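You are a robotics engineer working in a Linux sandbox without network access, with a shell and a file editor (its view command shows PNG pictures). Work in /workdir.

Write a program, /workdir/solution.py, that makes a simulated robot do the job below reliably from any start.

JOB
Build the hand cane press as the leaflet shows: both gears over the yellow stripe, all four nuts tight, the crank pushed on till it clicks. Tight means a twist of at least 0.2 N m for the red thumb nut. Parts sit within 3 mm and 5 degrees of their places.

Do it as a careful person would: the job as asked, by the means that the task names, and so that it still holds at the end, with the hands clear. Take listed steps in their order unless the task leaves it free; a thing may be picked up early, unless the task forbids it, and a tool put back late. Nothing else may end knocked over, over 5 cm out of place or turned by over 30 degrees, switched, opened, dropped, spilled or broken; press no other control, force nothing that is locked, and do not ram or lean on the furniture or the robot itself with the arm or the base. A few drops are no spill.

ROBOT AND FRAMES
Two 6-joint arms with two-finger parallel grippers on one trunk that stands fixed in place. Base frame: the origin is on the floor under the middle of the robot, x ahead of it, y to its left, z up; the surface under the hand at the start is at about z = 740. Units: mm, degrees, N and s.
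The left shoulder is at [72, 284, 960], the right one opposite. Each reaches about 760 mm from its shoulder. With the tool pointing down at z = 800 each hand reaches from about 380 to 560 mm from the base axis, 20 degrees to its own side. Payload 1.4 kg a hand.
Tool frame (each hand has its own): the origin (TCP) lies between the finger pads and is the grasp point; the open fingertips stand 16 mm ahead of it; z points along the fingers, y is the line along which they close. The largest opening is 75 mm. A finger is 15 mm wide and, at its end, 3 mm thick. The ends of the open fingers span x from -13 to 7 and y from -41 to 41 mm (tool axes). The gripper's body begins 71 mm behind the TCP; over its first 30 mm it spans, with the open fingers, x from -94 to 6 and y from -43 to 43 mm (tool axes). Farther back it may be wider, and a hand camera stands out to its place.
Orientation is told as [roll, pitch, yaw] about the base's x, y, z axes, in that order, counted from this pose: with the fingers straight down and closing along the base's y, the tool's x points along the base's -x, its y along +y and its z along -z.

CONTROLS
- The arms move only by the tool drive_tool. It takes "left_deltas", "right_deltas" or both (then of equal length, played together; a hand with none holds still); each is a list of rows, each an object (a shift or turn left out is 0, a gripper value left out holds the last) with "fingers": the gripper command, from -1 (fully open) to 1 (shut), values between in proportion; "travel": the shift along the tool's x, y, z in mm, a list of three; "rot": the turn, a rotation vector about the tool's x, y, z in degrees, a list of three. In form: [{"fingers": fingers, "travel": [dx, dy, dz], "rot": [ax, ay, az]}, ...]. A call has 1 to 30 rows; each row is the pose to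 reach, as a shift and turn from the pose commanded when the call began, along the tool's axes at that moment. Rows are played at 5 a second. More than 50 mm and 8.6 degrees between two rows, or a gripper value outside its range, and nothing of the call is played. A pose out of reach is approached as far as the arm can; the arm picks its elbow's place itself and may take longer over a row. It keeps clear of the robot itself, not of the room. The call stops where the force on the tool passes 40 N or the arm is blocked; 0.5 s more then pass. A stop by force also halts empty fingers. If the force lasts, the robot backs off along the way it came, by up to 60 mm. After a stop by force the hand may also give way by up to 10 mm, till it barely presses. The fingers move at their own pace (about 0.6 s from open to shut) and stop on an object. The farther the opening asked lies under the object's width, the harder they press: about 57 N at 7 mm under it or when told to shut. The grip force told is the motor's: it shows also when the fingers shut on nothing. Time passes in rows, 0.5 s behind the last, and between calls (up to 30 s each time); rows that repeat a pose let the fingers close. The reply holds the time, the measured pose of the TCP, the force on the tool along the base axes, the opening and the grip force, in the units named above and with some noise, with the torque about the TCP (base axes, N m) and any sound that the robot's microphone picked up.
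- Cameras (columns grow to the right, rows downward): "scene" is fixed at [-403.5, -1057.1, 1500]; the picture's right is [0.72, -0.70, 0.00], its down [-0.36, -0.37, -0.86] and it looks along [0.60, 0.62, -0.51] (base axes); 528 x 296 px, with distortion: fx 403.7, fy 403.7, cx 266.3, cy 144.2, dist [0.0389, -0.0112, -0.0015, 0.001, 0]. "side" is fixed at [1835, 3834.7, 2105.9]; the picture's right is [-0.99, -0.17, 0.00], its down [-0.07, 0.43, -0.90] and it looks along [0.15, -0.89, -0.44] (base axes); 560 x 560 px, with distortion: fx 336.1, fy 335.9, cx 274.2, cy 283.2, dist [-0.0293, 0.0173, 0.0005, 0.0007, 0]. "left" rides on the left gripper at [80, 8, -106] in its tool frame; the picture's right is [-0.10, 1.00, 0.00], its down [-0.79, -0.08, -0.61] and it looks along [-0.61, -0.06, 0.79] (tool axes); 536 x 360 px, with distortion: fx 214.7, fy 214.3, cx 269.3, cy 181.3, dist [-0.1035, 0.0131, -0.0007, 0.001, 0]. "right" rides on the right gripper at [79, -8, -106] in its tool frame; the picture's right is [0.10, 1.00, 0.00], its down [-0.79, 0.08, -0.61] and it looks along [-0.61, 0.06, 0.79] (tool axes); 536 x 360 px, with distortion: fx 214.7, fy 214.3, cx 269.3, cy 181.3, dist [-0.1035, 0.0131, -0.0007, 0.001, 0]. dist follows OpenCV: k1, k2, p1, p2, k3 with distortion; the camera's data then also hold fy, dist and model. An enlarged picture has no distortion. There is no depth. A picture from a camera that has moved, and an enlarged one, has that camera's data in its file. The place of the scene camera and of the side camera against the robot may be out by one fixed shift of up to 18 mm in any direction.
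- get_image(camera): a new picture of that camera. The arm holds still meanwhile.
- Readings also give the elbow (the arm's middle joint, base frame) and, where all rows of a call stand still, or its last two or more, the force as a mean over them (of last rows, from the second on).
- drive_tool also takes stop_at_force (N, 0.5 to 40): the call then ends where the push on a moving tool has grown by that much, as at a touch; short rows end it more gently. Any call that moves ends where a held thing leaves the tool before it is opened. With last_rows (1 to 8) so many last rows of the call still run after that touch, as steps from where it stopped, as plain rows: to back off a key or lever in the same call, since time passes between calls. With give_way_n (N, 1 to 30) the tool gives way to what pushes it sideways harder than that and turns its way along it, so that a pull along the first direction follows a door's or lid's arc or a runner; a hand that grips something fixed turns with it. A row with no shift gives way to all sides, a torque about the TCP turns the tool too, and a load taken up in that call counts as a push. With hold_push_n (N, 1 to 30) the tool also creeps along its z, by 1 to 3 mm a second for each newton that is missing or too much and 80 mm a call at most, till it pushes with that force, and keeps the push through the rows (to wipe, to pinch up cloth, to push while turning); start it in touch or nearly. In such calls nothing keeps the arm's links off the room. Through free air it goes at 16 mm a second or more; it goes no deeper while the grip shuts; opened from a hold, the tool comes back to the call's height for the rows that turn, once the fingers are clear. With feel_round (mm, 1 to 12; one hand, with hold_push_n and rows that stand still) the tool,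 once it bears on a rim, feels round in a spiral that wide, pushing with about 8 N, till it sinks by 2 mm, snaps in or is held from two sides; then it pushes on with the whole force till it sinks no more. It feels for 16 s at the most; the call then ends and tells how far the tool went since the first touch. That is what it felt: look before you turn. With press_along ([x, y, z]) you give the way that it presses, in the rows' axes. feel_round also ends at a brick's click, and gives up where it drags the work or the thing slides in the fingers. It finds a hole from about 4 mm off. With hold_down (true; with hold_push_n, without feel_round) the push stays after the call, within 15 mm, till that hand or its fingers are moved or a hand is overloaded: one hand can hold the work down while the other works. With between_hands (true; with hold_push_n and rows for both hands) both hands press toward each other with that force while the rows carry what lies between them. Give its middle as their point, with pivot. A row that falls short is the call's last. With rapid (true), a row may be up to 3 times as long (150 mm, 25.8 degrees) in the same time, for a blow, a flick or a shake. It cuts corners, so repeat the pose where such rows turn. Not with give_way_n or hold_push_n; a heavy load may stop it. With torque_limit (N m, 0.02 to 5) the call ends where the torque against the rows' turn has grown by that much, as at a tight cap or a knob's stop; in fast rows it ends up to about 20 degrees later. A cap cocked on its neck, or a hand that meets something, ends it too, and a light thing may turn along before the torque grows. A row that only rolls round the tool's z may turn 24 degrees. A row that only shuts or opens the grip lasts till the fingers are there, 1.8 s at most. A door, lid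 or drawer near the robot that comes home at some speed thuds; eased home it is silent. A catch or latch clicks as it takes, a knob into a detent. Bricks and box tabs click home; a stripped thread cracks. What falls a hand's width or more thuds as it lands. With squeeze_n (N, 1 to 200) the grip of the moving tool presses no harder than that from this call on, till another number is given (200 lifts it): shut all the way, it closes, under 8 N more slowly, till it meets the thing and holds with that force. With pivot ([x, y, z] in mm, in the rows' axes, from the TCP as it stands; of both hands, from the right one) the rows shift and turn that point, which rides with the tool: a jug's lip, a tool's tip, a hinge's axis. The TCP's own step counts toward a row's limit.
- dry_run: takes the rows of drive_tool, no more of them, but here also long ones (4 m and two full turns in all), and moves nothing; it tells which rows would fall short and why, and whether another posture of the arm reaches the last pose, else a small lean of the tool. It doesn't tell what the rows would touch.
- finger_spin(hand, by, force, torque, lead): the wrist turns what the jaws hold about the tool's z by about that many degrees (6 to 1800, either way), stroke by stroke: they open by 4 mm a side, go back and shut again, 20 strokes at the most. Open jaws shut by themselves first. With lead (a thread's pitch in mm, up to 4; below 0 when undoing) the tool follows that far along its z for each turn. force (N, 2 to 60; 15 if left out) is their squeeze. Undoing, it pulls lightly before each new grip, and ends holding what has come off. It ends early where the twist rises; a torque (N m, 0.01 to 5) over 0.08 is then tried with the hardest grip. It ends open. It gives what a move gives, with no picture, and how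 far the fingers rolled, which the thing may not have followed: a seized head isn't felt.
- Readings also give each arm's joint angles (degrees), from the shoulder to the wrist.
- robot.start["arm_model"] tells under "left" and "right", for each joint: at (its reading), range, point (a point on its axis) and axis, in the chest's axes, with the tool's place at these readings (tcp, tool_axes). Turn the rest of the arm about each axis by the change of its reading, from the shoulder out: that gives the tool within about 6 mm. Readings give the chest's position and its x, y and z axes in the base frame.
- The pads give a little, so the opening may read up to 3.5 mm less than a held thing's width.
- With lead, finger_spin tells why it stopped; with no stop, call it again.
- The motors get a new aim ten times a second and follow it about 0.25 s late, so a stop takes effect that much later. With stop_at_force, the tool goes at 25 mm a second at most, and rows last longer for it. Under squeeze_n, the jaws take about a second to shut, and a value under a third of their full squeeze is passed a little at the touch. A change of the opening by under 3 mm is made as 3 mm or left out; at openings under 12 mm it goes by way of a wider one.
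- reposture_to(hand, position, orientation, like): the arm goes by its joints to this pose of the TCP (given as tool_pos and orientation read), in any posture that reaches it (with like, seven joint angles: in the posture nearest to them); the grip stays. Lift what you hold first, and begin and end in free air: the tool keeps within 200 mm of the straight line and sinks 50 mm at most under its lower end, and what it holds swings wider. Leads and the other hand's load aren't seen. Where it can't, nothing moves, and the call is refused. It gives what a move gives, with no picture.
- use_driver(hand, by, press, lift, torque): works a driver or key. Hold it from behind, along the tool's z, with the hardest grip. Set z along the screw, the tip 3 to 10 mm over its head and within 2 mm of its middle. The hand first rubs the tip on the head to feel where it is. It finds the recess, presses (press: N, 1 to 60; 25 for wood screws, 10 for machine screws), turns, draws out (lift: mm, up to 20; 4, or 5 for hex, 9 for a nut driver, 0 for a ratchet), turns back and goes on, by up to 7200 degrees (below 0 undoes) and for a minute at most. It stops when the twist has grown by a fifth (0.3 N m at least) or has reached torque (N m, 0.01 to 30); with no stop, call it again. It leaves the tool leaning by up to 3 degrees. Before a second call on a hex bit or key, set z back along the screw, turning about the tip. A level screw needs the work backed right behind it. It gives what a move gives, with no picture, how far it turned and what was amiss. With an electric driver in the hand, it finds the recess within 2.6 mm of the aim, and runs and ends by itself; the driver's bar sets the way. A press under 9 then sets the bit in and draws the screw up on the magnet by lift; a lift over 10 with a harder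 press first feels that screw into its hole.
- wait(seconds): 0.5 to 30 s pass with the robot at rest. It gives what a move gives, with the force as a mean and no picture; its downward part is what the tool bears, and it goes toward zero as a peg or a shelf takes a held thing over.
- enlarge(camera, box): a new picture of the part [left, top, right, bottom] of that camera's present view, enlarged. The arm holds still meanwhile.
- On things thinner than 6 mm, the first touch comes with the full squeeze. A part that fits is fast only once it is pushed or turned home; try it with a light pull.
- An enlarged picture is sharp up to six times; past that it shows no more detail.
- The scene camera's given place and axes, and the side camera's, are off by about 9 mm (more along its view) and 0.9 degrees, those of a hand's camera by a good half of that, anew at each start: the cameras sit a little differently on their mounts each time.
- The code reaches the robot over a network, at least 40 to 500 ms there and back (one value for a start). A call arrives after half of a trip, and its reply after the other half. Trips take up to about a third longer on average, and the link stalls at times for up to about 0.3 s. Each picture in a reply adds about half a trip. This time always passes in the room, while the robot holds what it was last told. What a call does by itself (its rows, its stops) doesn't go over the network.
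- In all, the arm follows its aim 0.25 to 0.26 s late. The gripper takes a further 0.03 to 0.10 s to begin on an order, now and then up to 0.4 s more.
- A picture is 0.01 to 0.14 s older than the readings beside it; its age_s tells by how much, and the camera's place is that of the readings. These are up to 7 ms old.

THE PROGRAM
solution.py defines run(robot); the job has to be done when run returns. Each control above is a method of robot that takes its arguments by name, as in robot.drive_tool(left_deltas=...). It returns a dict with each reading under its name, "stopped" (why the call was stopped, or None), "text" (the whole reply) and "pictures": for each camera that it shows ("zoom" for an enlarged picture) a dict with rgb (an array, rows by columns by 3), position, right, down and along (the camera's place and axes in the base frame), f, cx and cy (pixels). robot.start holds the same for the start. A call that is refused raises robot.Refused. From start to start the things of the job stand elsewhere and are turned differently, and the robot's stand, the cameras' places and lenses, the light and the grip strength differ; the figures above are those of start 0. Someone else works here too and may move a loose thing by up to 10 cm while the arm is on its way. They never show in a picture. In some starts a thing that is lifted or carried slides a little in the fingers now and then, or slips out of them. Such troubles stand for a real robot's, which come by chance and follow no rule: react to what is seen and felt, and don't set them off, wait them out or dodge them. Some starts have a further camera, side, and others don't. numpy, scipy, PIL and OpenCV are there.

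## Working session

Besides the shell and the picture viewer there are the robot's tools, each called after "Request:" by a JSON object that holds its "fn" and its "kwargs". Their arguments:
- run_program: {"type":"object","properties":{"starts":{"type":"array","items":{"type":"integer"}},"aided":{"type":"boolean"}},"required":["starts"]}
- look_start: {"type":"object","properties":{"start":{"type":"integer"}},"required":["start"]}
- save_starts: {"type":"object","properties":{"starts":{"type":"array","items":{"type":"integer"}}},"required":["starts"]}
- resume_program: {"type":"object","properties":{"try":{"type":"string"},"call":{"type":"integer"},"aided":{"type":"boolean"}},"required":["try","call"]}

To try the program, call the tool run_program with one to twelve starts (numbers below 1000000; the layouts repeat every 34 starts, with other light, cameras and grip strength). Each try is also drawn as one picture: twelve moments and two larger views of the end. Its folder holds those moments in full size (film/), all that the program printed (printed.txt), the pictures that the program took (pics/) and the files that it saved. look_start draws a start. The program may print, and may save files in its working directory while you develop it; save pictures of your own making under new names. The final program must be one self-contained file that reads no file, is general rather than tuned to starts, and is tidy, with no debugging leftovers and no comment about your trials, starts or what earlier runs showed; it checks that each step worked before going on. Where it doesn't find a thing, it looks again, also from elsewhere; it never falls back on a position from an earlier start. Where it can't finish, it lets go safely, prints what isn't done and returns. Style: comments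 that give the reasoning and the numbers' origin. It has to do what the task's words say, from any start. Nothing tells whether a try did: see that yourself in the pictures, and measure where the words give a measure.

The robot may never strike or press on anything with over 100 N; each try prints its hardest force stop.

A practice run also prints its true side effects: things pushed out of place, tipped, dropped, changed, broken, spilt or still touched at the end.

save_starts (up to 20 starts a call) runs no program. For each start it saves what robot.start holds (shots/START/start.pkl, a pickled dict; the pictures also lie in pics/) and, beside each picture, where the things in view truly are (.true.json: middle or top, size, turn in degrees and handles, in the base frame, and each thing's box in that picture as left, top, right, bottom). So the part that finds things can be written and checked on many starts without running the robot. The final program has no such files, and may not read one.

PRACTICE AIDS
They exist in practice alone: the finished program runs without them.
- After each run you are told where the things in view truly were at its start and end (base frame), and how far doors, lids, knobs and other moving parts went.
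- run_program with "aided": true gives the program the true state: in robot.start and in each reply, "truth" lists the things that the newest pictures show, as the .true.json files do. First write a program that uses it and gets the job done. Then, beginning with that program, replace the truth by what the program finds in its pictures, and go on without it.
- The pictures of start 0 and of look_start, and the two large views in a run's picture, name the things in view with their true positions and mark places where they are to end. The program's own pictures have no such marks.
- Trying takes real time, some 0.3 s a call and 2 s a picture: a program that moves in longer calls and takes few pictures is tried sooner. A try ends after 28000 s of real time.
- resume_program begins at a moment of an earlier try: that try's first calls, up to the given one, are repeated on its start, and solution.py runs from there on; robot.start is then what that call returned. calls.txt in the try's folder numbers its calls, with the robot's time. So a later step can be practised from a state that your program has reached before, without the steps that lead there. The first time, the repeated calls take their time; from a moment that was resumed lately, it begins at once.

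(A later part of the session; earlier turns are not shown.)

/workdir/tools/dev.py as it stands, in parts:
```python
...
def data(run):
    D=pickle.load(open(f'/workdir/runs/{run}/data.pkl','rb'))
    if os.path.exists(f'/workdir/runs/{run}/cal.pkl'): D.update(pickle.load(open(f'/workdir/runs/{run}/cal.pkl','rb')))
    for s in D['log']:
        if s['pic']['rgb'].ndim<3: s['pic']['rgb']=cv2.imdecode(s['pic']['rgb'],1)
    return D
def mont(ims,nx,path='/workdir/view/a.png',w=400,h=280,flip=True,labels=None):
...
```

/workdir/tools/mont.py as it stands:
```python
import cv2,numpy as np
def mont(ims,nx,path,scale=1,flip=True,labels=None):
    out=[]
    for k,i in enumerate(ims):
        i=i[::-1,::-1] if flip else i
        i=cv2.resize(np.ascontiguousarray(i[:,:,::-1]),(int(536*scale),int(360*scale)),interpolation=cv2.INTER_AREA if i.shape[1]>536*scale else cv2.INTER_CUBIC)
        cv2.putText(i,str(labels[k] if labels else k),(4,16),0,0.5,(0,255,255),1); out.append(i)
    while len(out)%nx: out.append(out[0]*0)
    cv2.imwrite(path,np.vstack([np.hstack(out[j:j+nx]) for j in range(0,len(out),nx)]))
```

```bash
cd /workdir; cat src/40_models.py src/50_vision.py
```

```text
# ----------------------------------------------------------------------------
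# The kit. Sizes were measured in enlarged pictures of the parts.
# Press axes: origin under the middle of the base, x along the rollers to the
# crank, y away from the feed side, z up. Each part's axes are those of the
# press when it is in its place, with the origin in its middle.
# ----------------------------------------------------------------------------
TABLE_Z = 740.0
BOARD = 8.0           # thickness of the two boards that the parts lie on
CHEEK_X = 64.0        # middle of a cheek
STUD_Y, STUD_TOP, POST_TOP = 30.0, 181.5, 153.0
PIN_Y, PIN_TOP, PIER_TOP = -59.2, 103.7, 86.9
FLOOR_TOP, WALL_TOP = 14.4, 43.5


def face_circle(axis, place, radius, middle, facing):
    return prism(axis, [place], circle(radius, middle, 16)), np.eye(3)['xyz'.index(axis)] * facing


def frame_shape():
    x = (CHEEK_X - 7.7, CHEEK_X + 7.7)
    post = prism('x', x, [(16.3, WALL_TOP), (41.7, WALL_TOP), (41.7, POST_TOP), (20.3, POST_TOP), (16.3, POST_TOP - 4)])
    stud = lathe('z', [(POST_TOP, 3.7), (STUD_TOP - 0.7, 3.7), (STUD_TOP, 3.2)], (CHEEK_X, STUD_Y), 16)
    pin = lathe('z', [(PIER_TOP, 3.7), (PIN_TOP - 3.9, 3.7), (PIN_TOP, 2)], (CHEEK_X, PIN_Y), 16)
    wall = prism('x', x, [(-71.9, FLOOR_TOP), (72.4, FLOOR_TOP), (57.8, WALL_TOP), (-71.9, WALL_TOP)])
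    pier = box(x, (-71.9, -41.7), (WALL_TOP, PIER_TOP))
    gusset = prism('x', x, [(41.7, WALL_TOP), (57.8, WALL_TOP), (41.7, 88.9)])
    cheek = mirrored([post, stud], 'y') + [pin, wall, pier, gusset]
    rails = mirrored([box((-30.4, 30.4), (28.2, 34), (FLOOR_TOP, 16.8))], 'y')
    stripe = prism('z', [FLOOR_TOP], [(-96.2, -75), (-77.6, -75), (-77.6, 75), (-96.2, 75)])
    shape = Shape(mirrored(cheek, 'x') + rails + [box((-99.3, 99.3), (-77.5, 77.5), (2.3, FLOOR_TOP))], [(stripe, UP)], 3.0)
    x, y, z = shape.points.T
    shape.plain = (z < np.where(y < -50, PIER_TOP, POST_TOP) + 0.1) & (x > -75)      # not steel, not the stripe
    return shape


def block_shape(half, saddle_up, saddle_down):
    """A web between the posts with a flange on each face, and half-round saddles for the shafts."""
    a = np.radians([0, 22.5, 45, 67.5, 90])
    ys, depths = [*(7.5 * np.sin(a)), 15.5], [*(7.5 * np.cos(a)), 0]
    slices = [prism('x', (-12.5, 12.5), [(ys[k], z) for k in (i, i + 1) for z in
                                        (half - saddle_up * depths[k], saddle_down * depths[k] - half)])
              for i in range(5)]
    return Shape(mirrored(slices + mirrored([box((8.7, 12.5), (15.5, 20), (-half, half))], 'x'), 'y'), pitch=1.0)


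def bridge_shape():
    holes = [face_circle('z', 7 * s, 4.8, (0, STUD_Y * t), s) for s in (1, -1) for t in (1, -1)]
    return Shape([box((-11, 11), (-44, 44), (-7, 7))], holes, 1.5)


def nut_shape():
    return Shape([lathe('z', [(-8, 12.2), (8, 12.2)], sides=24)], [face_circle('z', 8 * s, 4, (0, 0), s) for s in (1, -1)], 1.0)


def feed_shape():
    holes = [face_circle('z', z, 4.8, (CHEEK_X * t, 0), s) for s, z in ((1, -7), (-1, -12)) for t in (1, -1)]
    return Shape([box((-74, 74), (-15.5, 15.5), (-12, -7))] + mirrored([box((18, 24), (-15.5, 15.5), (-7, 12))], 'x'), holes, 1.5)


def pan_shape():
    def wall(low, high):
        return np.array([(*p, -13) for p in low] + [(*p, 13) for p in high])
    side = wall(itertools.product((-52.5, 52.5), (25.4, 27)), itertools.product((-54, 54), (27.2, 28.8)))
    end = wall(itertools.product((50.9, 52.5), (-27, 27)), itertools.product((52.4, 54), (-28.8, 28.8)))
    return Shape(mirrored([side], 'y') + mirrored([end], 'x') + [box((-52.5, 52.5), (-27, 27), (-13, -11.5))], pitch=1.5)


def strainer_shape():
    feet = mirrored(mirrored([box((38, 42), (14, 18), (-10.5, -4))], 'x'), 'y')
    return Shape([box((-49, 49), (-24, 24), (-4, -2.5)), box((-20, 20), (-1.5, 1.5), (-2.5, 10.5))] + feet, pitch=1.5)


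def roller_shape(end):
    return Shape([lathe('x', [(-92, 26.5), (-80, 26.5)], sides=32), lathe('x', [(-51, 23), (51, 23)], sides=32),
                  lathe('x', [(-80, 7), (end - 1, 7), (end, 6)], sides=16)], [face_circle('x', -92, 7, (0, 0), -1)])


def crank_shape():
    """The origin is the mouth of the socket; the arm hangs down."""
    return Shape([lathe('x', [(0, 11.5), (22, 11.5)], sides=24), box((0.8, 7.1), (-6.7, 6.7), (-65, 0)),
                  lathe('x', [(1, 9.5), (9.8, 9.5)], (0, -65)), lathe('x', [(9.8, 7), (20, 9.5), (52, 9.5), (56, 7)], (0, -65))],
                 [face_circle('x', 0, 7.5, (0, 0), -1)], 1.5)


# One finger in tool axes, from its inner face: z, lowest x, highest x, thickness at these two, set-back.
FINGER = np.array([(13.3, -5.1, 6.1, 1.0, 2.5, 0), (3.7, -14.2, 6.2, 1.1, 4.2, 0), (-13.7, -28.4, 6.7, 5.5, 7.2, 0.7),
                   (-32.7, -44.1, 7.2, 12.1, 14.7, 1.8), (-50.7, -64.5, 6.3, 21.5, 23.4, 1.5), (-64.7, -95, 6.9, 25.6, 28, 0.9)])


def finger_pieces(opening):
    cuts = [np.array([(lo, back, z), (hi, back, z), (hi, t_hi, z), (lo, t_lo, z)]) + (0, opening / 2, 0)
            for z, lo, hi, t_lo, t_hi, back in FINGER]
    return [np.vstack(cuts[i:i + 2]) for i in range(len(cuts) - 1)]


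# ----------------------------------------------------------------------------
# Pictures, and fitting a shape's edges to them
# ----------------------------------------------------------------------------
def camera_pose(data):
    u, _, v = np.linalg.svd(np.array([data['right'], data['down'], data['along']]).T)
    return pose(data['position'], u @ v)


def sample(image, u):
    u = u.astype(np.float32)
    return cv2.remap(image, u[..., 0], u[..., 1], cv2.INTER_LINEAR, borderMode=cv2.BORDER_REPLICATE)


class Picture:
    """An enlarged (so undistorted) picture. camera: its best known pose; screens: what hides the view."""

    def __init__(self, data, camera, screens=()):
        self.camera, self.eye, self.screens = camera, camera[:3, 3], list(screens)
        self.f, self.middle = data['f'], np.array([data['cx'], data['cy']])
        self.rgb = cv2.GaussianBlur(data['rgb'].astype(np.float32), (0, 0), 0.9)
        self.size = np.array(self.rgb.shape[1::-1])
        self.gx = cv2.Sobel(self.rgb, cv2.CV_32F, 1, 0, ksize=3, scale=1 / 8)
        self.gy = cv2.Sobel(self.rgb, cv2.CV_32F, 0, 1, ksize=3, scale=1 / 8)
        self.maps = {}

    def project(self, points):
        X = (points - self.eye) @ self.camera[:3, :3]
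        depth = np.maximum(X[..., 2], 1.0)
        return X[..., :2] / depth[..., None] * self.f + self.middle, depth

    def ray(self, u):
        x = (np.asarray(u) - self.middle) / self.f
        return np.concatenate([x, np.ones_like(x[..., :1])], -1) @ self.camera[:3, :3].T

    def on_level(self, u, z):
        ray = self.ray(u)
        return self.eye + ray * ((z - self.eye[2]) / np.minimum(ray[..., 2], -0.02))[..., None]

    def inside(self, u, margin=2):
        return np.all((u >= margin) & (u <= self.size - 1 - margin), axis=-1)

    def shows(self, points, screens=()):
        u, depth = self.project(points)
        seen = self.inside(u) & (depth > 20)
        for shape, T, grown in (*self.screens, *screens):
            back = inv(T)
            seen[seen] = ~shape.hides(apply(back, points[seen]), apply(back, self.eye), grown)
        return seen

    def colour(self, name):
        if name not in self.maps:
            r, g, b = (self.rgb + 6).transpose(2, 0, 1)
            if name == 'green':
                self.maps[name] = np.clip((np.minimum(g / r, g / b * 1.1) - 1.1) / 0.2, 0, 1).astype(np.float32)
            else:
                self.maps[name] = np.clip((80 - np.maximum(r, g)) / 20, 0, 1).astype(np.float32)
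        return self.maps[name]

    def shrunk(self, image, scale):
        return cv2.resize(image, None, fx=scale, fy=scale, interpolation=cv2.INTER_AREA)

    def ridges(self, scale):
        """Edge strength in 8 directions, shrunk and smeared so that a rough guess still meets it."""
        fine = min(1.0, 3 * scale)
        rgb = self.shrunk(self.rgb, fine)
        gx, gy = [cv2.Sobel(rgb, cv2.CV_32F, *d, ksize=3, scale=1 / 8) / (rgb + 25) for d in ((1, 0), (0, 1))]
        xx, xy, yy = (gx * gx).sum(2), (gx * gy).sum(2), (gy * gy).sum(2)
        maps = []
        for a in np.arange(8) * np.pi / 8:
            along = np.maximum(np.cos(a) ** 2 * xx + np.sin(2 * a) * xy + np.sin(a) ** 2 * yy, 0)
            e = np.maximum(np.sqrt(along) - 1.5 * np.sqrt(np.maximum(xx + yy - along, 0)), 0)
            e = cv2.dilate((e / (e + 0.04)).astype(np.float32), np.ones((5, 5)))
            maps.append(cv2.resize(e, self.shrunk(self.rgb, scale).shape[1::-1], interpolation=cv2.INTER_AREA))
        return np.array(maps)


class Edges:
    """A shape's edge samples that a picture should show, with the picture's edges near each."""

    def __init__(self, picture, shape, T, reach, colour=None, screens=(), most=400):
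        k, outline = shape.seen_edges(apply(inv(T), picture.eye), most)
        X = apply(T, shape.points[k])
        u, depth = picture.project(X)
        tangent = picture.project(X + 0.1 * shape.tangents[k] @ T[:3, :3].T)[0] - u
        keep = picture.shows(X, screens) & (norm(tangent) * depth / picture.f > 0.025)
        self.share = keep.mean() if len(k) else 0.0
        self.index, self.outline, self.X, self.u, depth, tangent = [a[keep] for a in (k, outline, X, u, depth, unit(tangent))]
        self.count = len(self.index)
        if not self.count:
            return
        n = np.c_[tangent[:, 1], -tangent[:, 0]]
        out = picture.project(self.X + 0.1 * (shape.n1 + shape.n2)[self.index] @ T[:3, :3].T)[0] - self.u
        self.n = n * np.where(np.sum(out * n, axis=1) < 0, -1, 1)[:, None]
        x = (self.u - picture.middle) / picture.f
        # Pixels along the normal for each mm and degree that the shape is nudged.
        J = (np.c_[self.n, -np.sum(self.n * x, axis=1)] * (picture.f / depth)[:, None]) @ picture.camera[:3, :3].T
        self.J = np.c_[J, np.radians(np.cross(self.X - T[:3, 3], J))]
        self._search(picture, reach, colour, shape.plain[self.index])

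    def _search(self, picture, reach, colour, plain):
        steps = np.arange(-reach - 1, reach + 2)
        n = self.n[:, None].astype(np.float32)
        grid = self.u[:, None] + steps[:, None] * n
        gx, gy = sample(picture.gx, grid), sample(picture.gy, grid)
        along, across = gx * n[..., :1] + gy * n[..., 1:], gx * n[..., 1:] - gy * n[..., :1]
        # The place of an edge comes from the plain gradient, its weight from the contrast.
        size = norm(along)
        a, b, c = size[:, :-2], size[:, 1:-1], size[:, 2:]
        peak = (b >= a) & (b > c)
        offset = steps[1:-1] + np.where(peak, 0.5 * (a - c) / np.minimum(a - 2 * b + c, -1e-6), 0)
        level = sample(picture.rgb, grid) + 25
        e = np.maximum(norm(along / level) - 1.2 * norm(across / level) - 0.004, 0)[:, 1:-1] * peak
        weight = e / (e + 0.04)
        if colour:
            inner, outer = [sample(picture.colour(colour), grid[:, 1:-1] + s * n) for s in (-3, 3)]
            suits = np.where(self.outline[:, None], inner * (1 - 0.5 * outer), np.minimum(inner, outer))
            weight = weight * np.where(plain[:, None], 0.1 + 0.9 * suits, 1)
        best = np.argsort(-weight, axis=1)[:, :4]
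        self.offset, self.weight = np.take_along_axis(offset, best, 1), np.take_along_axis(weight, best, 1)

    def solve(self, widths, stiffness, pull):
        """The nudge that best lays the samples on edges, each choosing softly among its candidates."""
        step = np.zeros(6)
        for width in widths:
            p = self.weight * np.exp(-0.5 * ((self.offset - (self.J @ step)[:, None]) / width) ** 2)
            total = p.sum(1)
            self.met = total / (total + 0.1)
            self.aim = (p * self.offset).sum(1) / (total + 1e-9)
            self.trust = 0.2 * self.met / width ** 2      # neighbouring samples err alike: one in five counts
            self.information = (self.J.T * self.trust) @ self.J
            step = np.linalg.solve(self.information + stiffness, (self.J.T * self.trust) @ self.aim + stiffness @ pull)
        return step


def springs(mm, degrees, axes=None):
    """Stiffness of a belief about a pose that is good to so many mm and degrees along the given axes."""
    K = np.diag(1 / np.r_[np.broadcast_to(mm, 3), np.broadcast_to(degrees, 3)] ** 2.0)
    if axes is None:
        return K
    R = np.kron(np.eye(2), axes)
    return R @ K @ R.T


def fit(picture, shape, T, stiffness, reaches, colour=None, screens=(), belief=None, most=400):
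    """Refines pose T. Returns it with the share of its visible edges that were met, and those edges."""
    belief = T if belief is None else belief
    for reach in reaches:
        edges = Edges(picture, shape, T, reach, colour, screens, most)
        if edges.count < 20:
            return T, 0.0, edges
        T = nudge(T, edges.solve(np.geomspace(reach / 2, max(reach / 5, 0.9), 4), stiffness, gap(T, belief)))
    return T, edges.met.mean(), edges


def guesses(picture, shape, colour, poses, window, count, grain=0.1):
    """Slides each pose over the picture by up to window radii; returns the best few that differ.

    The score adds edges met and the part's colour inside its outline, less that colour just outside.
    """
    middles = poses[:, :3, :3] @ shape.middle + poses[:, :3, 3]
    radius = shape.radius * picture.f / np.median(picture.project(middles)[1])
    scale = min(1.0, 1 / (grain * radius))
    half = int(np.ceil(window * radius * scale))
    tint = picture.shrunk(picture.colour(colour), scale)
    maps = np.concatenate([picture.ridges(scale), tint[None]])
    maps = np.pad((maps * 255).astype(np.uint8), ((0, 0), (2 * half + 1,) * 2, (2 * half + 1,) * 2), constant_values=40)
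    windows = np.lib.stride_tricks.sliding_window_view(maps, (2 * half + 1,) * 2, axis=(1, 2))

    def project(points):
        return (picture.project(points @ poses[:, :3, :3].transpose(0, 2, 1) + poses[:, None, :3, 3])[0] + 0.5) * scale - 0.5

    def mean(layer, u):
        x, y = [np.clip(np.round(u[..., k]).astype(int) + half + 1, 0, windows.shape[2 - k] - 1) for k in (0, 1)]
        return windows[layer, y, x].sum(1, dtype=np.uint16) / (255.0 * u.shape[1])

    views = [shape.view(d) for d in np.einsum('nji,nj->ni', poses[:, :3, :3], picture.eye - middles)]
    edge, rim, skin = [np.array(a) for a in zip(*views)]
    u = project(shape.points[edge])
    t = project(shape.points[edge] + shape.tangents[edge]) - u
    score = mean(np.round(np.arctan2(-t[..., 0], t[..., 1]) * 8 / np.pi).astype(int) % 8, u)
    u = project(shape.points[rim])
    out = unit(project(shape.points[rim] + shape.n1[rim] + shape.n2[rim]) - u)
    score += 0.4 * mean(8, project(shape.skin[skin])) + 0.4 * (mean(8, u - out) - mean(8, u + 1.5 * out))
    score = score.reshape(len(poses), -1)
    found = []
    for i in np.argsort(-score.max(1))[:20 * count]:
        slid = np.array(np.divmod(score[i].argmax(), 2 * half + 1))[::-1] - half
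        T = poses[i].copy()
        T[:3, 3] += picture.camera[:3, :2] @ slid * picture.project(middles[i])[1] / (scale * picture.f)
        if all(norm(apply(T, shape.probes) - apply(other, shape.probes)).max() > 0.3 * shape.radius for other in found):
            found.append(T)
        if len(found) == count:
            break
    return found
```

```bash
cd /workdir; cat src/60_hand.py exp/e5.py tools/dev.py tools/build.sh
```

```text
# ----------------------------------------------------------------------------
# One arm with its gripper and camera. All poses here are true ones, as far as
# they are known; the motors' readings differ from them by self.error(q).
# ----------------------------------------------------------------------------
WIDEST = 75.0
# How far each joint's aim has to lead before friction lets it move, in degrees (from the readings).
DEADBAND = np.array([0.3, 0.8, 0.65, 0.6, 0.55, 0.55])
# Shaking the aim to and fro, less each row, leaves the joints in the middle of their dead bands.
# The signs make the joints' effects on the tool partly cancel.
SHAKE = DEADBAND * (1, 1, -1, -1, 1, 1)
FADING = (2.5, -2.2, 1.9, -1.6, 1.3, -1.0, 0.7, 0.0)
FINGER_SHAPES = [Shape([p * (1, s, 1) for p in finger_pieces(0)], pitch=30) for s in (1, -1)]
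BODY_SHAPE = Shape([box((-94, 8), (-45, 45), (-101, -65))], pitch=30)


class Hand:
    def __init__(self, robot, name):
        self.robot, self.name, self.side, self.reply = robot, name, SIDES[name], robot.start
        self.optics = robot.start['pictures'][name]
        self.told_mount = inv(self.read_pose()) @ camera_pose(self.optics)
        self.mount = self.told_mount        # the camera in tool axes
        self.offsets = np.zeros(6)          # true joint angles less read ones
        self.droop = np.zeros(6)            # how far the aim has to lie beyond the place of rest
        self.command = self.read_pose()
        self.read_q = joints(self.side, self.command)
        self.stopped = None

    # -- state ---------------------------------------------------------------
    def reading(self, key):
        return np.array(self.reply[f'{self.name}_{key}'], float)

    def read_pose(self):
        axes = Rotation.from_euler('xyz', self.reading('orientation'), degrees=True).as_matrix()
        return pose(self.reading('tool_pos'), axes @ TOOL_DOWN)

    def error(self, q):
        return self.offsets + sag(q)

    @property
    def q(self):
        return self.read_q + self.error(self.read_q)

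    @property
    def tool(self):
        return forward(self.side, self.q)

    @property
    def opening(self):
        return float(self.reading('opening'))

    def take(self, reply, command):
        self.reply, self.stopped = reply, reply['stopped']
        self.read_q = joints(self.side, self.read_pose())
        self.command = self.read_pose() if self.stopped else command

    # -- motion --------------------------------------------------------------
    def rows(self, aims, opening=None):
        """drive_tool rows for a list of joint aims, and the command that they end at."""
        poses = forward(self.side, np.array([q - self.error(q) + self.droop for q in aims]))
        rows = [{'travel': D[:3, 3].tolist(), 'rot': rotvec(D[:3, :3]).tolist()} for D in inv(self.command) @ poses]
        if opening is not None:
            for row in rows:
                row['fingers'] = float(np.clip(1 - 2 * opening / WIDEST, -1, 1))
        return rows, poses[-1]

    def spaced(self, aims):
        """The aims with more put in between where a row would be too long for drive_tool."""
        last = joints(self.side, self.command) - self.droop
        last, out = last + self.error(last), []
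        for q in aims:
            for n in itertools.count(1):
                steps = np.linspace(last, q, n + 1)
                T = forward(self.side, steps)
                if norm(np.diff(T[:, :3, 3], axis=0)).max() < 47 and max(
                        norm(rotvec(a[:3, :3].T @ b[:3, :3])) for a, b in zip(T, T[1:])) < 8.1:
                    break
            out += list(steps[1:])
            last = q
        return out

    def play(self, aims, opening=None, **options):
        """Plays joint aims, one a row. False if the robot stopped on the way."""
        aims = self.spaced(aims)
        for i in range(0, len(aims), 30):
            rows, command = self.rows(aims[i:i + 30], opening)
            self.take(self.robot.drive_tool(**{self.name + '_deltas': rows}, **options), command)
            if self.stopped:
                return False
        return True

    def led(self, path):
        """Aims for a path of joint angles: each joint that has to move is led by its dead band."""
        aims, stuck = [], self.q
        for q in path:
            moves = np.abs(q - stuck) > 0.12
            aims.append(q + DEADBAND * np.sign(q - stuck) * moves)
            stuck = np.where(moves, q, stuck)
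        return aims

    def straight(self, start, end, mm=25, degrees=5):
        return joints(self.side, np.array(line(start, end, mm, degrees)))

    def glide(self, T, mm=25, opening=None, **options):
        return self.play(self.led(self.straight(self.tool, T, mm)), opening, **options)

    def settle(self, T, within=1.0, tries=3):
        """Brings the tool to rest at T by the readings, as near as friction allows."""
        q = joints(self.side, T)
        for _ in range(tries):
            if not self.play([q + k * SHAKE for k in FADING]):
                return False
            self.droop = np.clip(self.droop + 0.7 * (q - self.q), -3, 3)
            if norm(gap(self.tool, T)[:3]) < within:
                break
        return True

    def grip(self, opening, **options):
        """Moves the fingers alone; such a row lasts till they are there."""
        row = {'fingers': float(np.clip(1 - 2 * opening / WIDEST, -1, 1))}
        self.take(self.robot.drive_tool(**{self.name + '_deltas': [row]}, **options), self.command)

    def resync(self):
        """Gives the arm an absolute aim where it stands, so that the command is known again."""
        T = self.read_pose()
        angles = Rotation.from_matrix(T[:3, :3] @ TOOL_DOWN).as_euler('xyz', degrees=True)
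        self.take(self.robot.reposture_to(hand=self.name, position=T[:3, 3].tolist(), orientation=angles.tolist()), T)

    # -- sight ---------------------------------------------------------------
    def screens(self, tool, grown=1.0):
        half = self.opening / 2
        return [(FINGER_SHAPES[0], tool @ shift(y=half), grown), (FINGER_SHAPES[1], tool @ shift(y=-half), grown),
                (BODY_SHAPE, tool, 3.0)]

    def look(self, points=None, margin=15):
        """An enlarged picture round the points with so many mm to spare, or of the whole view."""
        size = np.array(self.optics['rgb'].shape[1::-1])
        low, high = np.zeros(2), size
        if points is not None:
            X = apply(inv(self.tool @ self.mount), np.atleast_2d(points))
            depth = np.maximum(X[:, 2:], 40)
            x = np.clip(np.vstack([(X[:, :2] + s * margin) / depth for s in (-1, 1)]), -1.5, 1.5)
            r2, (k1, k2) = np.sum(x * x, axis=1, keepdims=True), self.optics['dist'][:2]
            u = x * (1 + k1 * r2 + k2 * r2 ** 2) * self.optics['f'] + (self.optics['cx'], self.optics['cy'])
            low, high = np.clip(u.min(0), 0, size), np.clip(u.max(0), 0, size)
            half = np.maximum((high - low) / 2, (45, 30))      # six times enlarged is the most that is sharp
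            middle = np.clip((low + high) / 2, half, size - half)
            low, high = middle - half, middle + half
        data = self.robot.enlarge(camera=self.name, box=[int(round(v)) for v in (*low, *high)])['pictures']['zoom']
        # The picture's own camera pose is fresher than the last reply's readings.
        self.read_q = joints(self.side, camera_pose(data) @ inv(self.told_mount))
        tool = self.tool
        return Picture(data, tool @ self.mount, self.screens(tool))

    def find_mount(self):
        """Learns where the camera truly sits on the hand from where it sees the fingers."""
        fingers = Shape(mirrored(finger_pieces(self.opening), 'y'))
        tool = self.tool
        picture = self.look(apply(tool, fingers.corners[fingers.corners[:, 2] > -50]), 8)
        picture.screens = [(BODY_SHAPE, tool, 3.0)]
        # The mounts are off by some 5 mm and half a degree.
        T, score, _ = fit(picture, fingers, tool, springs(4, 0.5), (24, 16, 10, 6, 4), 'dark', most=600)
        self.mount = inv(T) @ picture.camera
        return score


def drive_both(hands, aims, openings=(None, None), **options):
    """Plays a list of aims for each hand together; the shorter list waits at its end."""
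    aims = [hand.spaced(a) for hand, a in zip(hands, aims)]
    count = max(len(a) for a in aims)
    aims = [a + a[-1:] * (count - len(a)) for a in aims]
    for i in range(0, count, 30):
        calls = [hand.rows(a[i:i + 30], o) for hand, a, o in zip(hands, aims, openings)]
        reply = hands[0].robot.drive_tool(**{h.name + '_deltas': rows for h, (rows, _) in zip(hands, calls)}, **options)
        for hand, (_, command) in zip(hands, calls):
            hand.take(reply, command)
        if reply['stopped']:
            return False
    return True


import pickle,time
from scipy.optimize import least_squares
np.set_printoptions(precision=2,suppress=True,linewidth=200)
FR=frame_shape()
FR.plain=(FR.points[:,2]<POST_TOP+.1)&~((FR.points[:,2]>PIER_TOP+.1)&(FR.points[:,1]<-50))&(FR.points[:,0]>-75)
LOG=[]
def print(*a): pass
class Spy:
    def __init__(s,r): s.r=r; s.start=r.start; s.tag=''
    def __getattr__(s,n): return getattr(s.r,n)
    def enlarge(s,**k):
        r=s.r.enlarge(**k); s.last=r; return r
def look(H,tag,*a,**extra):
    p=H.look(*a); r=H.robot.last; d=dict(r['pictures']['zoom']); d['rgb']=cv2.imencode('.png',d['rgb'])[1]
    LOG.append(dict(tag=tag,h=H.name,pic=d,q=H.read_q.copy(),opening=H.opening,camera=p.camera,truth=r.get('truth'),**extra)); return p
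def find(pic,X=None):
    if X is None:
        m=pic.colour('green')>0.5; n,lab,st,c=cv2.connectedComponentsWithStats(m.astype(np.uint8))
        P=pic.on_level(c,TABLE_Z+50); a=st[:,4]*((norm(P[:,:2]-(550,0))<450)); a[0]=0
        return P[a.argmax()]
    poses=np.array([pose(pic.eye+k*(X-pic.eye)-(0,0,50),rot('z',a)) for a in range(-180,180,6) for k in np.geomspace(0.75,1.33,9)])
    G=guesses(pic,FR,'green',poses,0.5,10,0.04)
    R=[fit(pic,FR,T,springs(30,6),(24,16,10,6),'green',most=200) for T in G]
    T=max(R,key=lambda r:r[1])[0]
    return max([fit(pic,FR,T@turn('z',a),springs(30,6),(10,6,4),'green') for a in (0,180)],key=lambda r:r[1])[:2]
def viewpoint(H,X,dist,az,el,roll,F,off=16,low=880):
    a,e,d=[v.ravel() for v in np.meshgrid(np.arange(-100,101,10),np.arange(15,86,5),dist*np.array([.8,1,1.2,1.45,1.75]))]
    ray=(rot('z',a)@rot('y',e))[:,:,0]
    R=rot('z',a)@rot('y',e)@rot('x',roll)@rot('y',off-90)@TOOL_DOWN
    T=np.tile(np.eye(4),(len(a),1,1)); T[:,:3,:3]=R; T[:,:3,3]=X-d[:,None]*ray-R@H.mount[:3,3]
    q=joints(H.side,T); pts=np.array([(0,45,16),(0,-45,16),(0,65,-55),(0,-65,-55),(-94,65,-60),(-94,-65,-60),(95,0,-106),(-44,0,-200)])
    W=pts@T[:,:3,:3].transpose(0,2,1)+T[:,None,:3,3]; Lc=apply(inv(F),W)
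    near=(np.abs(Lc[...,0])<170)&(Lc[...,1]>-150)
    ok=(slack(q)>8)&(W[...,2]>np.where(near,975,low)).all(1)&(Lc[...,1]<40).all(1)&(W[...,0].min(1)>170)&(T[:,1,3]*H.side>-120)
    cost=((a-az)/25)**2+((e-el)/10)**2+(np.log(d/dist)/.15)**2+1e6*~ok
    i=cost.argmin()
    return q[i] if ok[i] else None
def travel(H,q):
    a=H.q; h=max(wrist_point(a)[1],wrist_point(q)[1]); h=max(h,200)
    H.play([raised(a,h),raised((a+q)/2,h),raised(q,h),q])
    if H.stopped: print('STOP',H.stopped)
def calibrate(hands,obs,F):
    def res(p):
        Fp=pose((p[0],p[1],TABLE_Z),rot('z',p[2])); r=[]
        for H,q,C in obs:
            k=3+6*hands.index(H); r.append(gap(Fp,forward(H.side,q+p[k:k+6])@H.mount@C)/(1.5,1.5,1.5,.3,.3,.3))
        return np.r_[np.ravel(r),p[3:]/2]
    p=least_squares(res,np.r_[F[:2,3],np.degrees(np.arctan2(F[1,0],F[0,0])),hands[0].offsets,hands[1].offsets],loss='soft_l1',f_scale=2).x
    hands[0].offsets,hands[1].offsets=p[3:9],p[9:15]
    return pose((p[0],p[1],TABLE_Z),rot('z',p[2])),res(p)[:-12].reshape(-1,6)
def run(robot):
    robot=Spy(robot); hands=[Hand(robot,n) for n in SIDES]
    home=lambda H,y: np.array([y*H.side,-8,92,78,0,0.])
    for H in hands: H.resync()
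    drive_both(hands,[[home(H,-15)] for H in hands],(75,75))
    obs=[]
    for H in hands:
        p=look(H,'fing',apply(H.tool,box((-60,8),(-65,65),(-48,16))),5)
        sc=H.find_mount(); print(H.name,'mount',sc,gap(H.told_mount,H.mount))
        X=find(look(H,'wide')); p=look(H,'frame',X,160); T,sc=find(p,X); print(X,T[:3,3],sc)
        if sc>0.55: obs.append((H,H.read_q,inv(p.camera)@T)); LOG[-1]['C']=obs[-1][2]; F=T
    F,r=calibrate(hands,obs,F); print(F[:3,3],r)
    face=np.degrees(np.arctan2(F[1,1],F[0,1]))
    for H in hands[::-1]:
        other=hands[1-hands.index(H)]; other.play([home(other,15)])
        X=apply(F,(0,0,70)); s=H.side
        for az,el,roll,dist in ((0,30,0,300),(-20*s,50,60,300),(-35*s,55,-60,300),(-70*s,35,0,300),(-20*s,65,0,280)):
            q=viewpoint(H,X,dist,face+az,el,roll,F,22)
            if q is None: print('no view',az,el,roll); continue
            travel(H,q); p=look(H,'frame',apply(F,FR.probes),25)
            T=guesses(p,FR,'green',F[None],0.4,1,0.04)[0]; T,sc,_=fit(p,FR,T,springs(30,6),(24,16,10,6,4),'green')
            if sc<0.55: T,sc=find(p,X); print('refound')
            print(H.name,q,round(sc,2),gap(F,T))
            if sc>0.55: obs.append((H,H.read_q,inv(p.camera)@T)); LOG[-1]['C']=obs[-1][2]; F,r=calibrate(hands,obs,F)
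        print(F[:3,3],face,H.offsets)
    print(r)
    done=[]
    for H in hands:
        other=hands[1-hands.index(H)]; other.play([home(other,15)]); s=H.side
        for x,y in ((50,-170),(200,-160),(360,-160),(360,10),(200,10)):
            X=apply(F,(-s*x,y,8)); w=X-shoulder(s)
            q=viewpoint(H,X,310,np.degrees(np.arctan2(w[1],w[0])),65,0,F,14)
            if q is None: continue
            travel(H,q); look(H,'wide'); p=look(H,'survey',X,120); tr=LOG[-2]['truth'] or []
            for t in tr:
                c=np.array(t['centre'],float)
                if 'frame' in t['name'] or 'nut' in t['name']: continue
                if norm((c-X)[:2])<135 and p.shows(c[None])[0]: look(H,'part',c,norm(np.array(t['size']))/2+10,true=t)
            r,g,b=(p.rgb+6).transpose(2,0,1)
            for name,m,rad in (('red thumb nut',r>2.6*g,28),('press crank',g>1.2*r,75)):
                n,lab,st,cc=cv2.connectedComponentsWithStats(m.astype(np.uint8))
                for a,c in zip(st[1:,4],p.on_level(cc[1:],760)):
                    if a>200 and norm((c-X)[:2])<135 and norm((c-F[:3,3])[:2])>150 and s<0: look(H,'part',c,rad,true=dict(name=name,centre=None))
            if x<300: look(H,'frame2',apply(F,FR.probes),10)
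        travel(H,home(H,0))
        for o in (40,15):
            H.grip(o); look(H,'fing',apply(H.tool,box((-60,8),(-65,65),(-48,16))),5)
        H.grip(75)
    pickle.dump(dict(log=LOG,F=F,hands={H.name:dict(mount=H.mount,told=H.told_mount,offsets=H.offsets) for H in hands}),open('data.pkl','wb'))
import sys,pickle,glob,time,os
os.environ['OPENBLAS_NUM_THREADS']='1'
sys.path.insert(0,'/workdir/tools')
from mont import mont
import numpy as np, cv2
np.set_printoptions(precision=2,suppress=True,linewidth=200)
def load_src(upto='99',g=None):
    g={} if g is None else g
    for f in sorted(glob.glob('/workdir/src/*.py')):
        if f.split('/')[-1][:2]<=upto: exec(compile(open(f).read(),f,'exec'),g)
    def overlay(pic,S,T,im=None,col=(255,0,255),screens=(),gamma=0.8):
        if im is None: im=(255*np.clip(pic.rgb/255,0,1)**gamma).astype(np.uint8)
        k,_=S.seen_edges(g['apply'](g['inv'](T),pic.eye)); X=g['apply'](T,S.points[k]); X=X[pic.shows(X,screens)]
        for a,b in pic.project(X)[0].round().astype(int): cv2.circle(im,(int(a),int(b)),0,col)
        return im
    g['overlay']=overlay
    return g
def data(run):
    D=pickle.load(open(f'/workdir/runs/{run}/data.pkl','rb'))
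    if os.path.exists(f'/workdir/runs/{run}/cal.pkl'): D.update(pickle.load(open(f'/workdir/runs/{run}/cal.pkl','rb')))
    for s in D['log']:
        if s['pic']['rgb'].ndim<3: s['pic']['rgb']=cv2.imdecode(s['pic']['rgb'],1)
    return D
def mont(ims,nx,path='/workdir/view/a.png',w=400,h=280,flip=True,labels=None):
    out=[]
    for k,i in enumerate(ims):
        i=i[::-1,::-1] if flip else i
        if i.ndim==2: i=np.dstack([i]*3)
        s=min(w/i.shape[1],h/i.shape[0]); j=cv2.resize(np.ascontiguousarray(i[:,:,::-1]),None,fx=s,fy=s,interpolation=cv2.INTER_AREA if s<1 else cv2.INTER_CUBIC)[:h,:w]
        c=np.zeros((h,w,3),np.uint8); c[:j.shape[0],:j.shape[1]]=j
        cv2.putText(c,str(labels[k] if labels else k),(4,14),0,0.45,(0,255,255),1); out.append(c)
    while len(out)%nx: out.append(out[0]*0)
    cv2.imwrite(path,np.vstack([np.hstack(out[j:j+nx]) for j in range(0,len(out),nx)]))
def shapefit(g,build,P,free,views,iters=3,reaches=(4,3),prior=2.0,pitch=2.0,plain=None,colour=None,minsc=0.45,most=600):
    # views: [pic,T,stiffness,belief,screens]
    for it in range(iters):
        S=g['Shape'](*build(P),pitch=pitch)
        if plain: S.plain=plain(S.points)
        dC=[]
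        for n in free:
            pc,mk=build({**P,n:P[n]+1e-3}); dC.append((np.vstack(list(pc)+[m for m,_ in mk])-S.corners)/1e-3)
        dC=np.array(dC); A=np.eye(len(free))/prior**2; b=np.zeros(len(free)); sc=[]
        for v in views:
            T,s,e=g['fit'](v[0],S,v[1],v[2],reaches,colour,v[4],v[3],most); sc.append(s)
            if s<minsc: continue
            step=g['gap'](v[1]*0+T,T); v[1]=T
            e=g['Edges'](v[0],S,T,reaches[-1],colour,v[4],most); pull=g['gap'](T,v[3]); e.solve([1.3,1.0],v[2],pull); k=e.index
            dX=(dC[:,S.ends[k,0]]*(1-S.part[k])+dC[:,S.ends[k,1]]*S.part[k])@T[:3,:3].T
            Jp=(dX*e.J[:,:3]).sum(2).T; w=e.trust; Hi=np.linalg.inv(e.information+v[2]); B=(Jp.T*w)@e.J
            A+=(Jp.T*w)@Jp-B@Hi@B.T; b+=(Jp.T*w)@e.aim-B@Hi@((e.J.T*w)@e.aim+v[2]@pull)
        d=np.linalg.solve(A,b)
        for n,x in zip(free,d): P[n]=P[n]+1.3*x
    sd=np.sqrt(np.diag(np.linalg.inv(A)))
    print(' '.join(f'{n}={P[n]:.2f}' for n,s in zip(free,sd)),'| score',np.mean(sc).round(3),len(sc))
    return S
RUNS=sorted(r.split('/')[-2] for r in glob.glob('/workdir/runs/01[3-6]_*/data.pkl'))
def truth_of(run):
    from truth import load
    return load(int(run.split('start')[1])%34)
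def picture(g,D,s):
    H=D['hands'][s['h']]; tool=g['forward'](g['SIDES'][s['h']],s['q']+H['offsets']+g['sag'](s['q'])); half=s['opening']/2
    p=g['Picture'](s['pic'],tool@H['mount'],[(g['FINGER_SHAPES'][0],tool@g['shift'](y=half),1.),(g['FINGER_SHAPES'][1],tool@g['shift'](y=-half),1.),(g['BODY_SHAPE'],tool,3.)])
    return p
#!/bin/bash
# usage: build.sh UPTO extra.py
cd /workdir; : > solution.py
for f in src/*.py; do n=$(basename $f); [[ ${n:0:2} > $1 ]] || cat $f >> solution.py; done
shift; for f in "$@"; do cat $f >> solution.py; done
python3 -m py_compile solution.py
```

```bash
cd /workdir; ls view shots shots/1 shots/1/* start0 start0/pics; cat tools/truth.py tools/partsP.py; ls runs/014_start2 runs/014_start2/film | head -40
```

```text
shots/1/start.pkl

shots:
0
1
10
11
12
13
14
15
16
17
18
19
2
20
21
22
23
24
25
26
27
28
29
3
30
31
32
33
4
5
6
7
8
9

shots/1:
pics
start.pkl

shots/1/pics:
000_left.json
000_left.png
000_left.true.json
000_right.json
000_right.png
000_right.true.json
000_scene.json
000_scene.png
000_scene.true.json
000_side.json
000_side.png
000_side.true.json

start0:
pics

start0/pics:
000_left.json
000_left.png
000_right.json
000_right.png
000_scene.json
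000_scene.png
000_side.json
000_side.png

view:
a.png
m0.png
m1.png
import json,glob,sys,pickle,os,numpy as np
def load(s):
    things={}
    for f in glob.glob(f'/workdir/shots/{s}/pics/*.true.json'):
        for t in json.load(open(f))['things']:
            things[(t['name'],tuple(t['centre']))]=t
    return [t for k,t in sorted(things.items())]
if __name__=='__main__':
  names=set()
  for s in range(34):
    T=load(s)
    d=pickle.load(open(f'shots/{s}/start.pkl','rb'))
    fr=[t for t in T if 'frame' in t['name']][0]
    names|={t['name'] for t in T}
    print(s,len(T),'frame',fr['centre'][:2],fr['yaw'],'|',' '.join(f"{t['name'].split()[0]}:t{t['tilt']}z{t['foot_top_z'][0]:.0f}" for t in T if (t['tilt']!=0 or t['foot_top_z'][0]<745) and 'frame' not in t['name'] and not ('roller' in t['name'] and t['tilt']==90 and t['foot_top_z'][0]==753)))
  print(names)
def ring(axis,at,r,mid,sgn,sides=16):
    return prism(axis,[at],circle(r,mid,sides)),np.eye(3)['xyz'.index(axis)]*sgn
def blockb(top,bottom):
    def b(P):
        X=(-P['hx'],P['hx']);h=P['h'];r=P['r'];c=P['c']
        a=np.linspace(0,1,5)*np.arccos(np.clip(c/r,-.9,.9)); ys=list(r*np.sin(a))+[P['web']]; zs=list(h+c-r*np.cos(a))+[h]
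        pcs=[prism('x',X,[(ys[i],zs[i] if top else h),(ys[i+1],zs[i+1] if top else h),(ys[i+1],-zs[i+1] if bottom else -h),(ys[i],-zs[i] if bottom else -h)]) for i in range(5)]
        pcs+=mirrored([box((P['g'],P['hx']),(P['web'],P['hy']),(-h,h))],'x')
        return mirrored(pcs,'y'),[]
    return b
def bridgeb(P): return [box((-P['hx'],P['hx']),(-P['hy'],P['hy']),(-P['h'],P['h']))],[ring('z',s*P['h'],P['r'],(0,t*P['y']),s) for s in(1,-1) for t in (1,-1)]
def nutb(P): return [lathe('z',[(-P['h'],P['R']),(P['h'],P['R'])],sides=24)],[ring('z',s*P['h'],P['r'],(0,0),s) for s in(1,-1)]
def feedb(P):
    return [box((-P['hx'],P['hx']),(-P['hy'],P['hy']),(-12,P['t']))]+mirrored([box((P['f0'],P['f1']),(P['fy0'],P['fy1']),(P['t'],P['h']))],'x'),[ring('z',z,P['r'],(t*P['x'],P['y']),s) for s,z in((1,P['t']),(-1,-12)) for t in(1,-1)]
def panb(P):
    X,Y,x,y,h,t=P['X'],P['Y'],P['x'],P['y'],P['h'],P['t']
    wall=[np.array([(s*x,y,-13),(s*x,y-t,-13),(s*X,Y,h),(s*X,Y-t,h)]) for s in(1,-1)]
    end=[np.array([(x,s*y,-13),(x-t,s*y,-13),(X,s*Y,h),(X-t,s*Y,h)]) for s in(1,-1)]
    return mirrored([np.vstack(wall)],'y')+mirrored([np.vstack(end)],'x')+[box((-x,x),(-y,y),(-13,-11.5))],[]
def strb(P):
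    return [box((-P['hx'],P['hx']),(-P['hy'],P['hy']),(P['z']-1.5,P['z'])),box((-P['fx'],P['fx']),(-P['fy'],P['fy']),(P['z'],P['h']))],[]
def rollb(P):
    return [lathe('x',[(P['g0'],P['gr']),(P['g1'],P['gr'])],sides=32),lathe('x',[(-P['b'],P['br']),(P['b'],P['br'])],sides=32),lathe('x',[(P['g1'],P['sr']),(P['e']-1,P['sr']),(P['e'],P['sr']-1)],sides=16)],[ring('x',P['g0'],P['sr'],(0,0),-1)]
def crankb(P):
    # socket opens towards -x at x=0, arm hangs down
    L=P['L']
    return [lathe('x',[(0,P['R']),(P['H'],P['R'])],sides=24),box((P['a0'],P['a1']),(-P['w'],P['w']),(-L,0)),lathe('x',[(P['b0'],P['br']),(P['b1'],P['br'])],(0,-L)),
      lathe('x',[(P['b1'],P['h0']),(P['hx1'],P['hr']),(P['hx2'],P['hr2']),(P['hx3'],P['h3'])],(0,-L))],[ring('x',0,P['r'],(0,0),-1)]
PARTS={'brass bearing block':(blockb(1,0),dict(hx=12.5,hy=20,h=14,r=7.5,c=0.5,web=15.5,g=8.7),['hy']),
'white spacer block':(blockb(1,1),dict(hx=12.5,hy=20,h=27,r=7.5,c=0.5,web=15.5,g=8.7),['hy']),
'black top block':(blockb(0,1),dict(hx=12.5,hy=20,h=13,r=7.5,c=0.5,web=15.5,g=8.7),['hy']),
'clamp bridge':(bridgeb,dict(hx=11,hy=44,h=7,r=4.8,y=30.5),['hy']),
'red thumb nut':(nutb,dict(R=12.3,h=8,r=4),['h']),
'feed plate':(feedb,dict(hx=74,hy=15.5,t=-8,f0=20,f1=24,fy0=-15,fy1=15,h=12,r=5,x=65,y=0),['hx']),
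'juice pan':(panb,dict(X=54,Y=29,x=52,y=27,h=13,t=1.5),['X']),
'pulp strainer':(strb,dict(hx=49,hy=24,z=-2,fx=18,fy=1.5,h=10.5),['hx','h']),
'short-shafted roller':(rollb,dict(g0=-92,g1=-82,gr=26,b=50,br=23,sr=7,e=80),['g0','e']),
'long-shafted roller':(rollb,dict(g0=-92,g1=-82,gr=26,b=50,br=23,sr=7,e=105),['g0']),
'crank':(crankb,dict(R=12,H=22,a0=0.5,a1=9,w=7,L=65,b0=0,b1=10,br=9,h0=6,hx1=20,hr=9.5,hx2=55,hr2=9.5,hx3=60,h3=6,r=7.3),['L'])}
runs/014_start2:
cal.pkl
calls.txt
data.pkl
film
film.png
pics
printed.txt
solution.py

runs/014_start2/film:
00_0s.png
01_11s.png
02_20s.png
03_32s.png
04_41s.png
05_53s.png
06_60s.png
07_70s.png
08_76s.png
09_87s.png
10_93s.png
11_103s.png
```

View /workdir/start0/pics/000_scene.png

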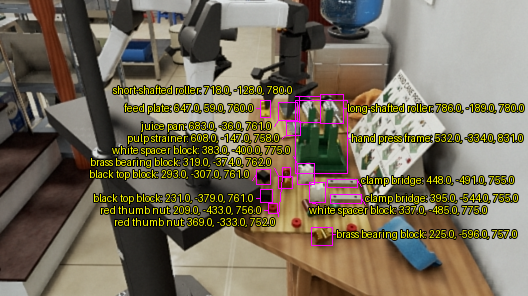

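```bash
cd /workdir; cat > /tmp/v.py <<'E'
import sys; sys.path.insert(0,'/workdir/tools')
from dev import *
ims=[];lab=[]
for r in ['014_start2','014_start5']:
    D=data(r)
    for s in D['log']:
        if s['tag']=='survey': ims.append(s['pic']['rgb']); lab.append(r[4:]+s['h'])
mont(ims,5,w=380,h=254,labels=lab)
E
python3 /tmp/v.py; cat shots/2/pics/000_scene.true.json | head -c 1500
```

```text
{"time_s": 0.0, "things": [{"name": "short-shafted roller", "centre": [599.0, 357.0, 780.0], "size": [53.0, 53.0, 172.0], "yaw": -115.0, "tilt": 90, "foot_top_z": [753.0, 806.0], "box": [408, 124, 417, 130]}, {"name": "hand press frame", "centre": [613.0, 90.0, 831.0], "size": [200.0, 160.0, 182.0], "yaw": -90.0, "tilt": 0, "foot_top_z": [740.0, 922.0], "box": [417, 112, 435, 129]}, {"name": "long-shafted roller", "centre": [690.0, 363.0, 780.0], "size": [53.0, 53.0, 197.0], "yaw": -117.0, "tilt": 90, "foot_top_z": [753.0, 806.0], "box": [401, 123, 410, 129]}, {"name": "juice pan", "centre": [428.0, 442.0, 761.0], "size": [108.0, 58.0, 26.0], "yaw": 150.0, "tilt": 8, "foot_top_z": [740.0, 782.0], "box": [418, 130, 428, 135]}, {"name": "pulp strainer", "centre": [536.0, 264.0, 758.0], "size": [98.0, 48.0, 21.0], "yaw": -78.0, "tilt": 0, "foot_top_z": [748.0, 769.0]}, {"name": "feed plate", "centre": [447.0, 317.0, 760.0], "size": [148.0, 31.0, 24.0], "yaw": -78.0, "tilt": 0, "foot_top_z": [748.0, 772.0]}, {"name": "brass bearing block", "centre": [509.0, -67.0, 762.0], "size": [25.0, 40.0, 28.0], "yaw": -2.0, "tilt": 0, "foot_top_z": [748.0, 776.0]}, {"name": "white spacer block", "centre": [581.0, -80.0, 775.0], "size": [25.0, 40.0, 54.0], "yaw": -90.0, "tilt": 0, "foot_top_z": [748.0, 802.0]}, {"name": "black top block", "centre": [412.0, -72.0, 761.0], "size": [25.0, 40.0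, 26.0], "yaw": 46.0, "tilt": 0, "foot_top_z": [748.0, 774.0]}, {"name": "clamp bridge", "centre": [664.
```

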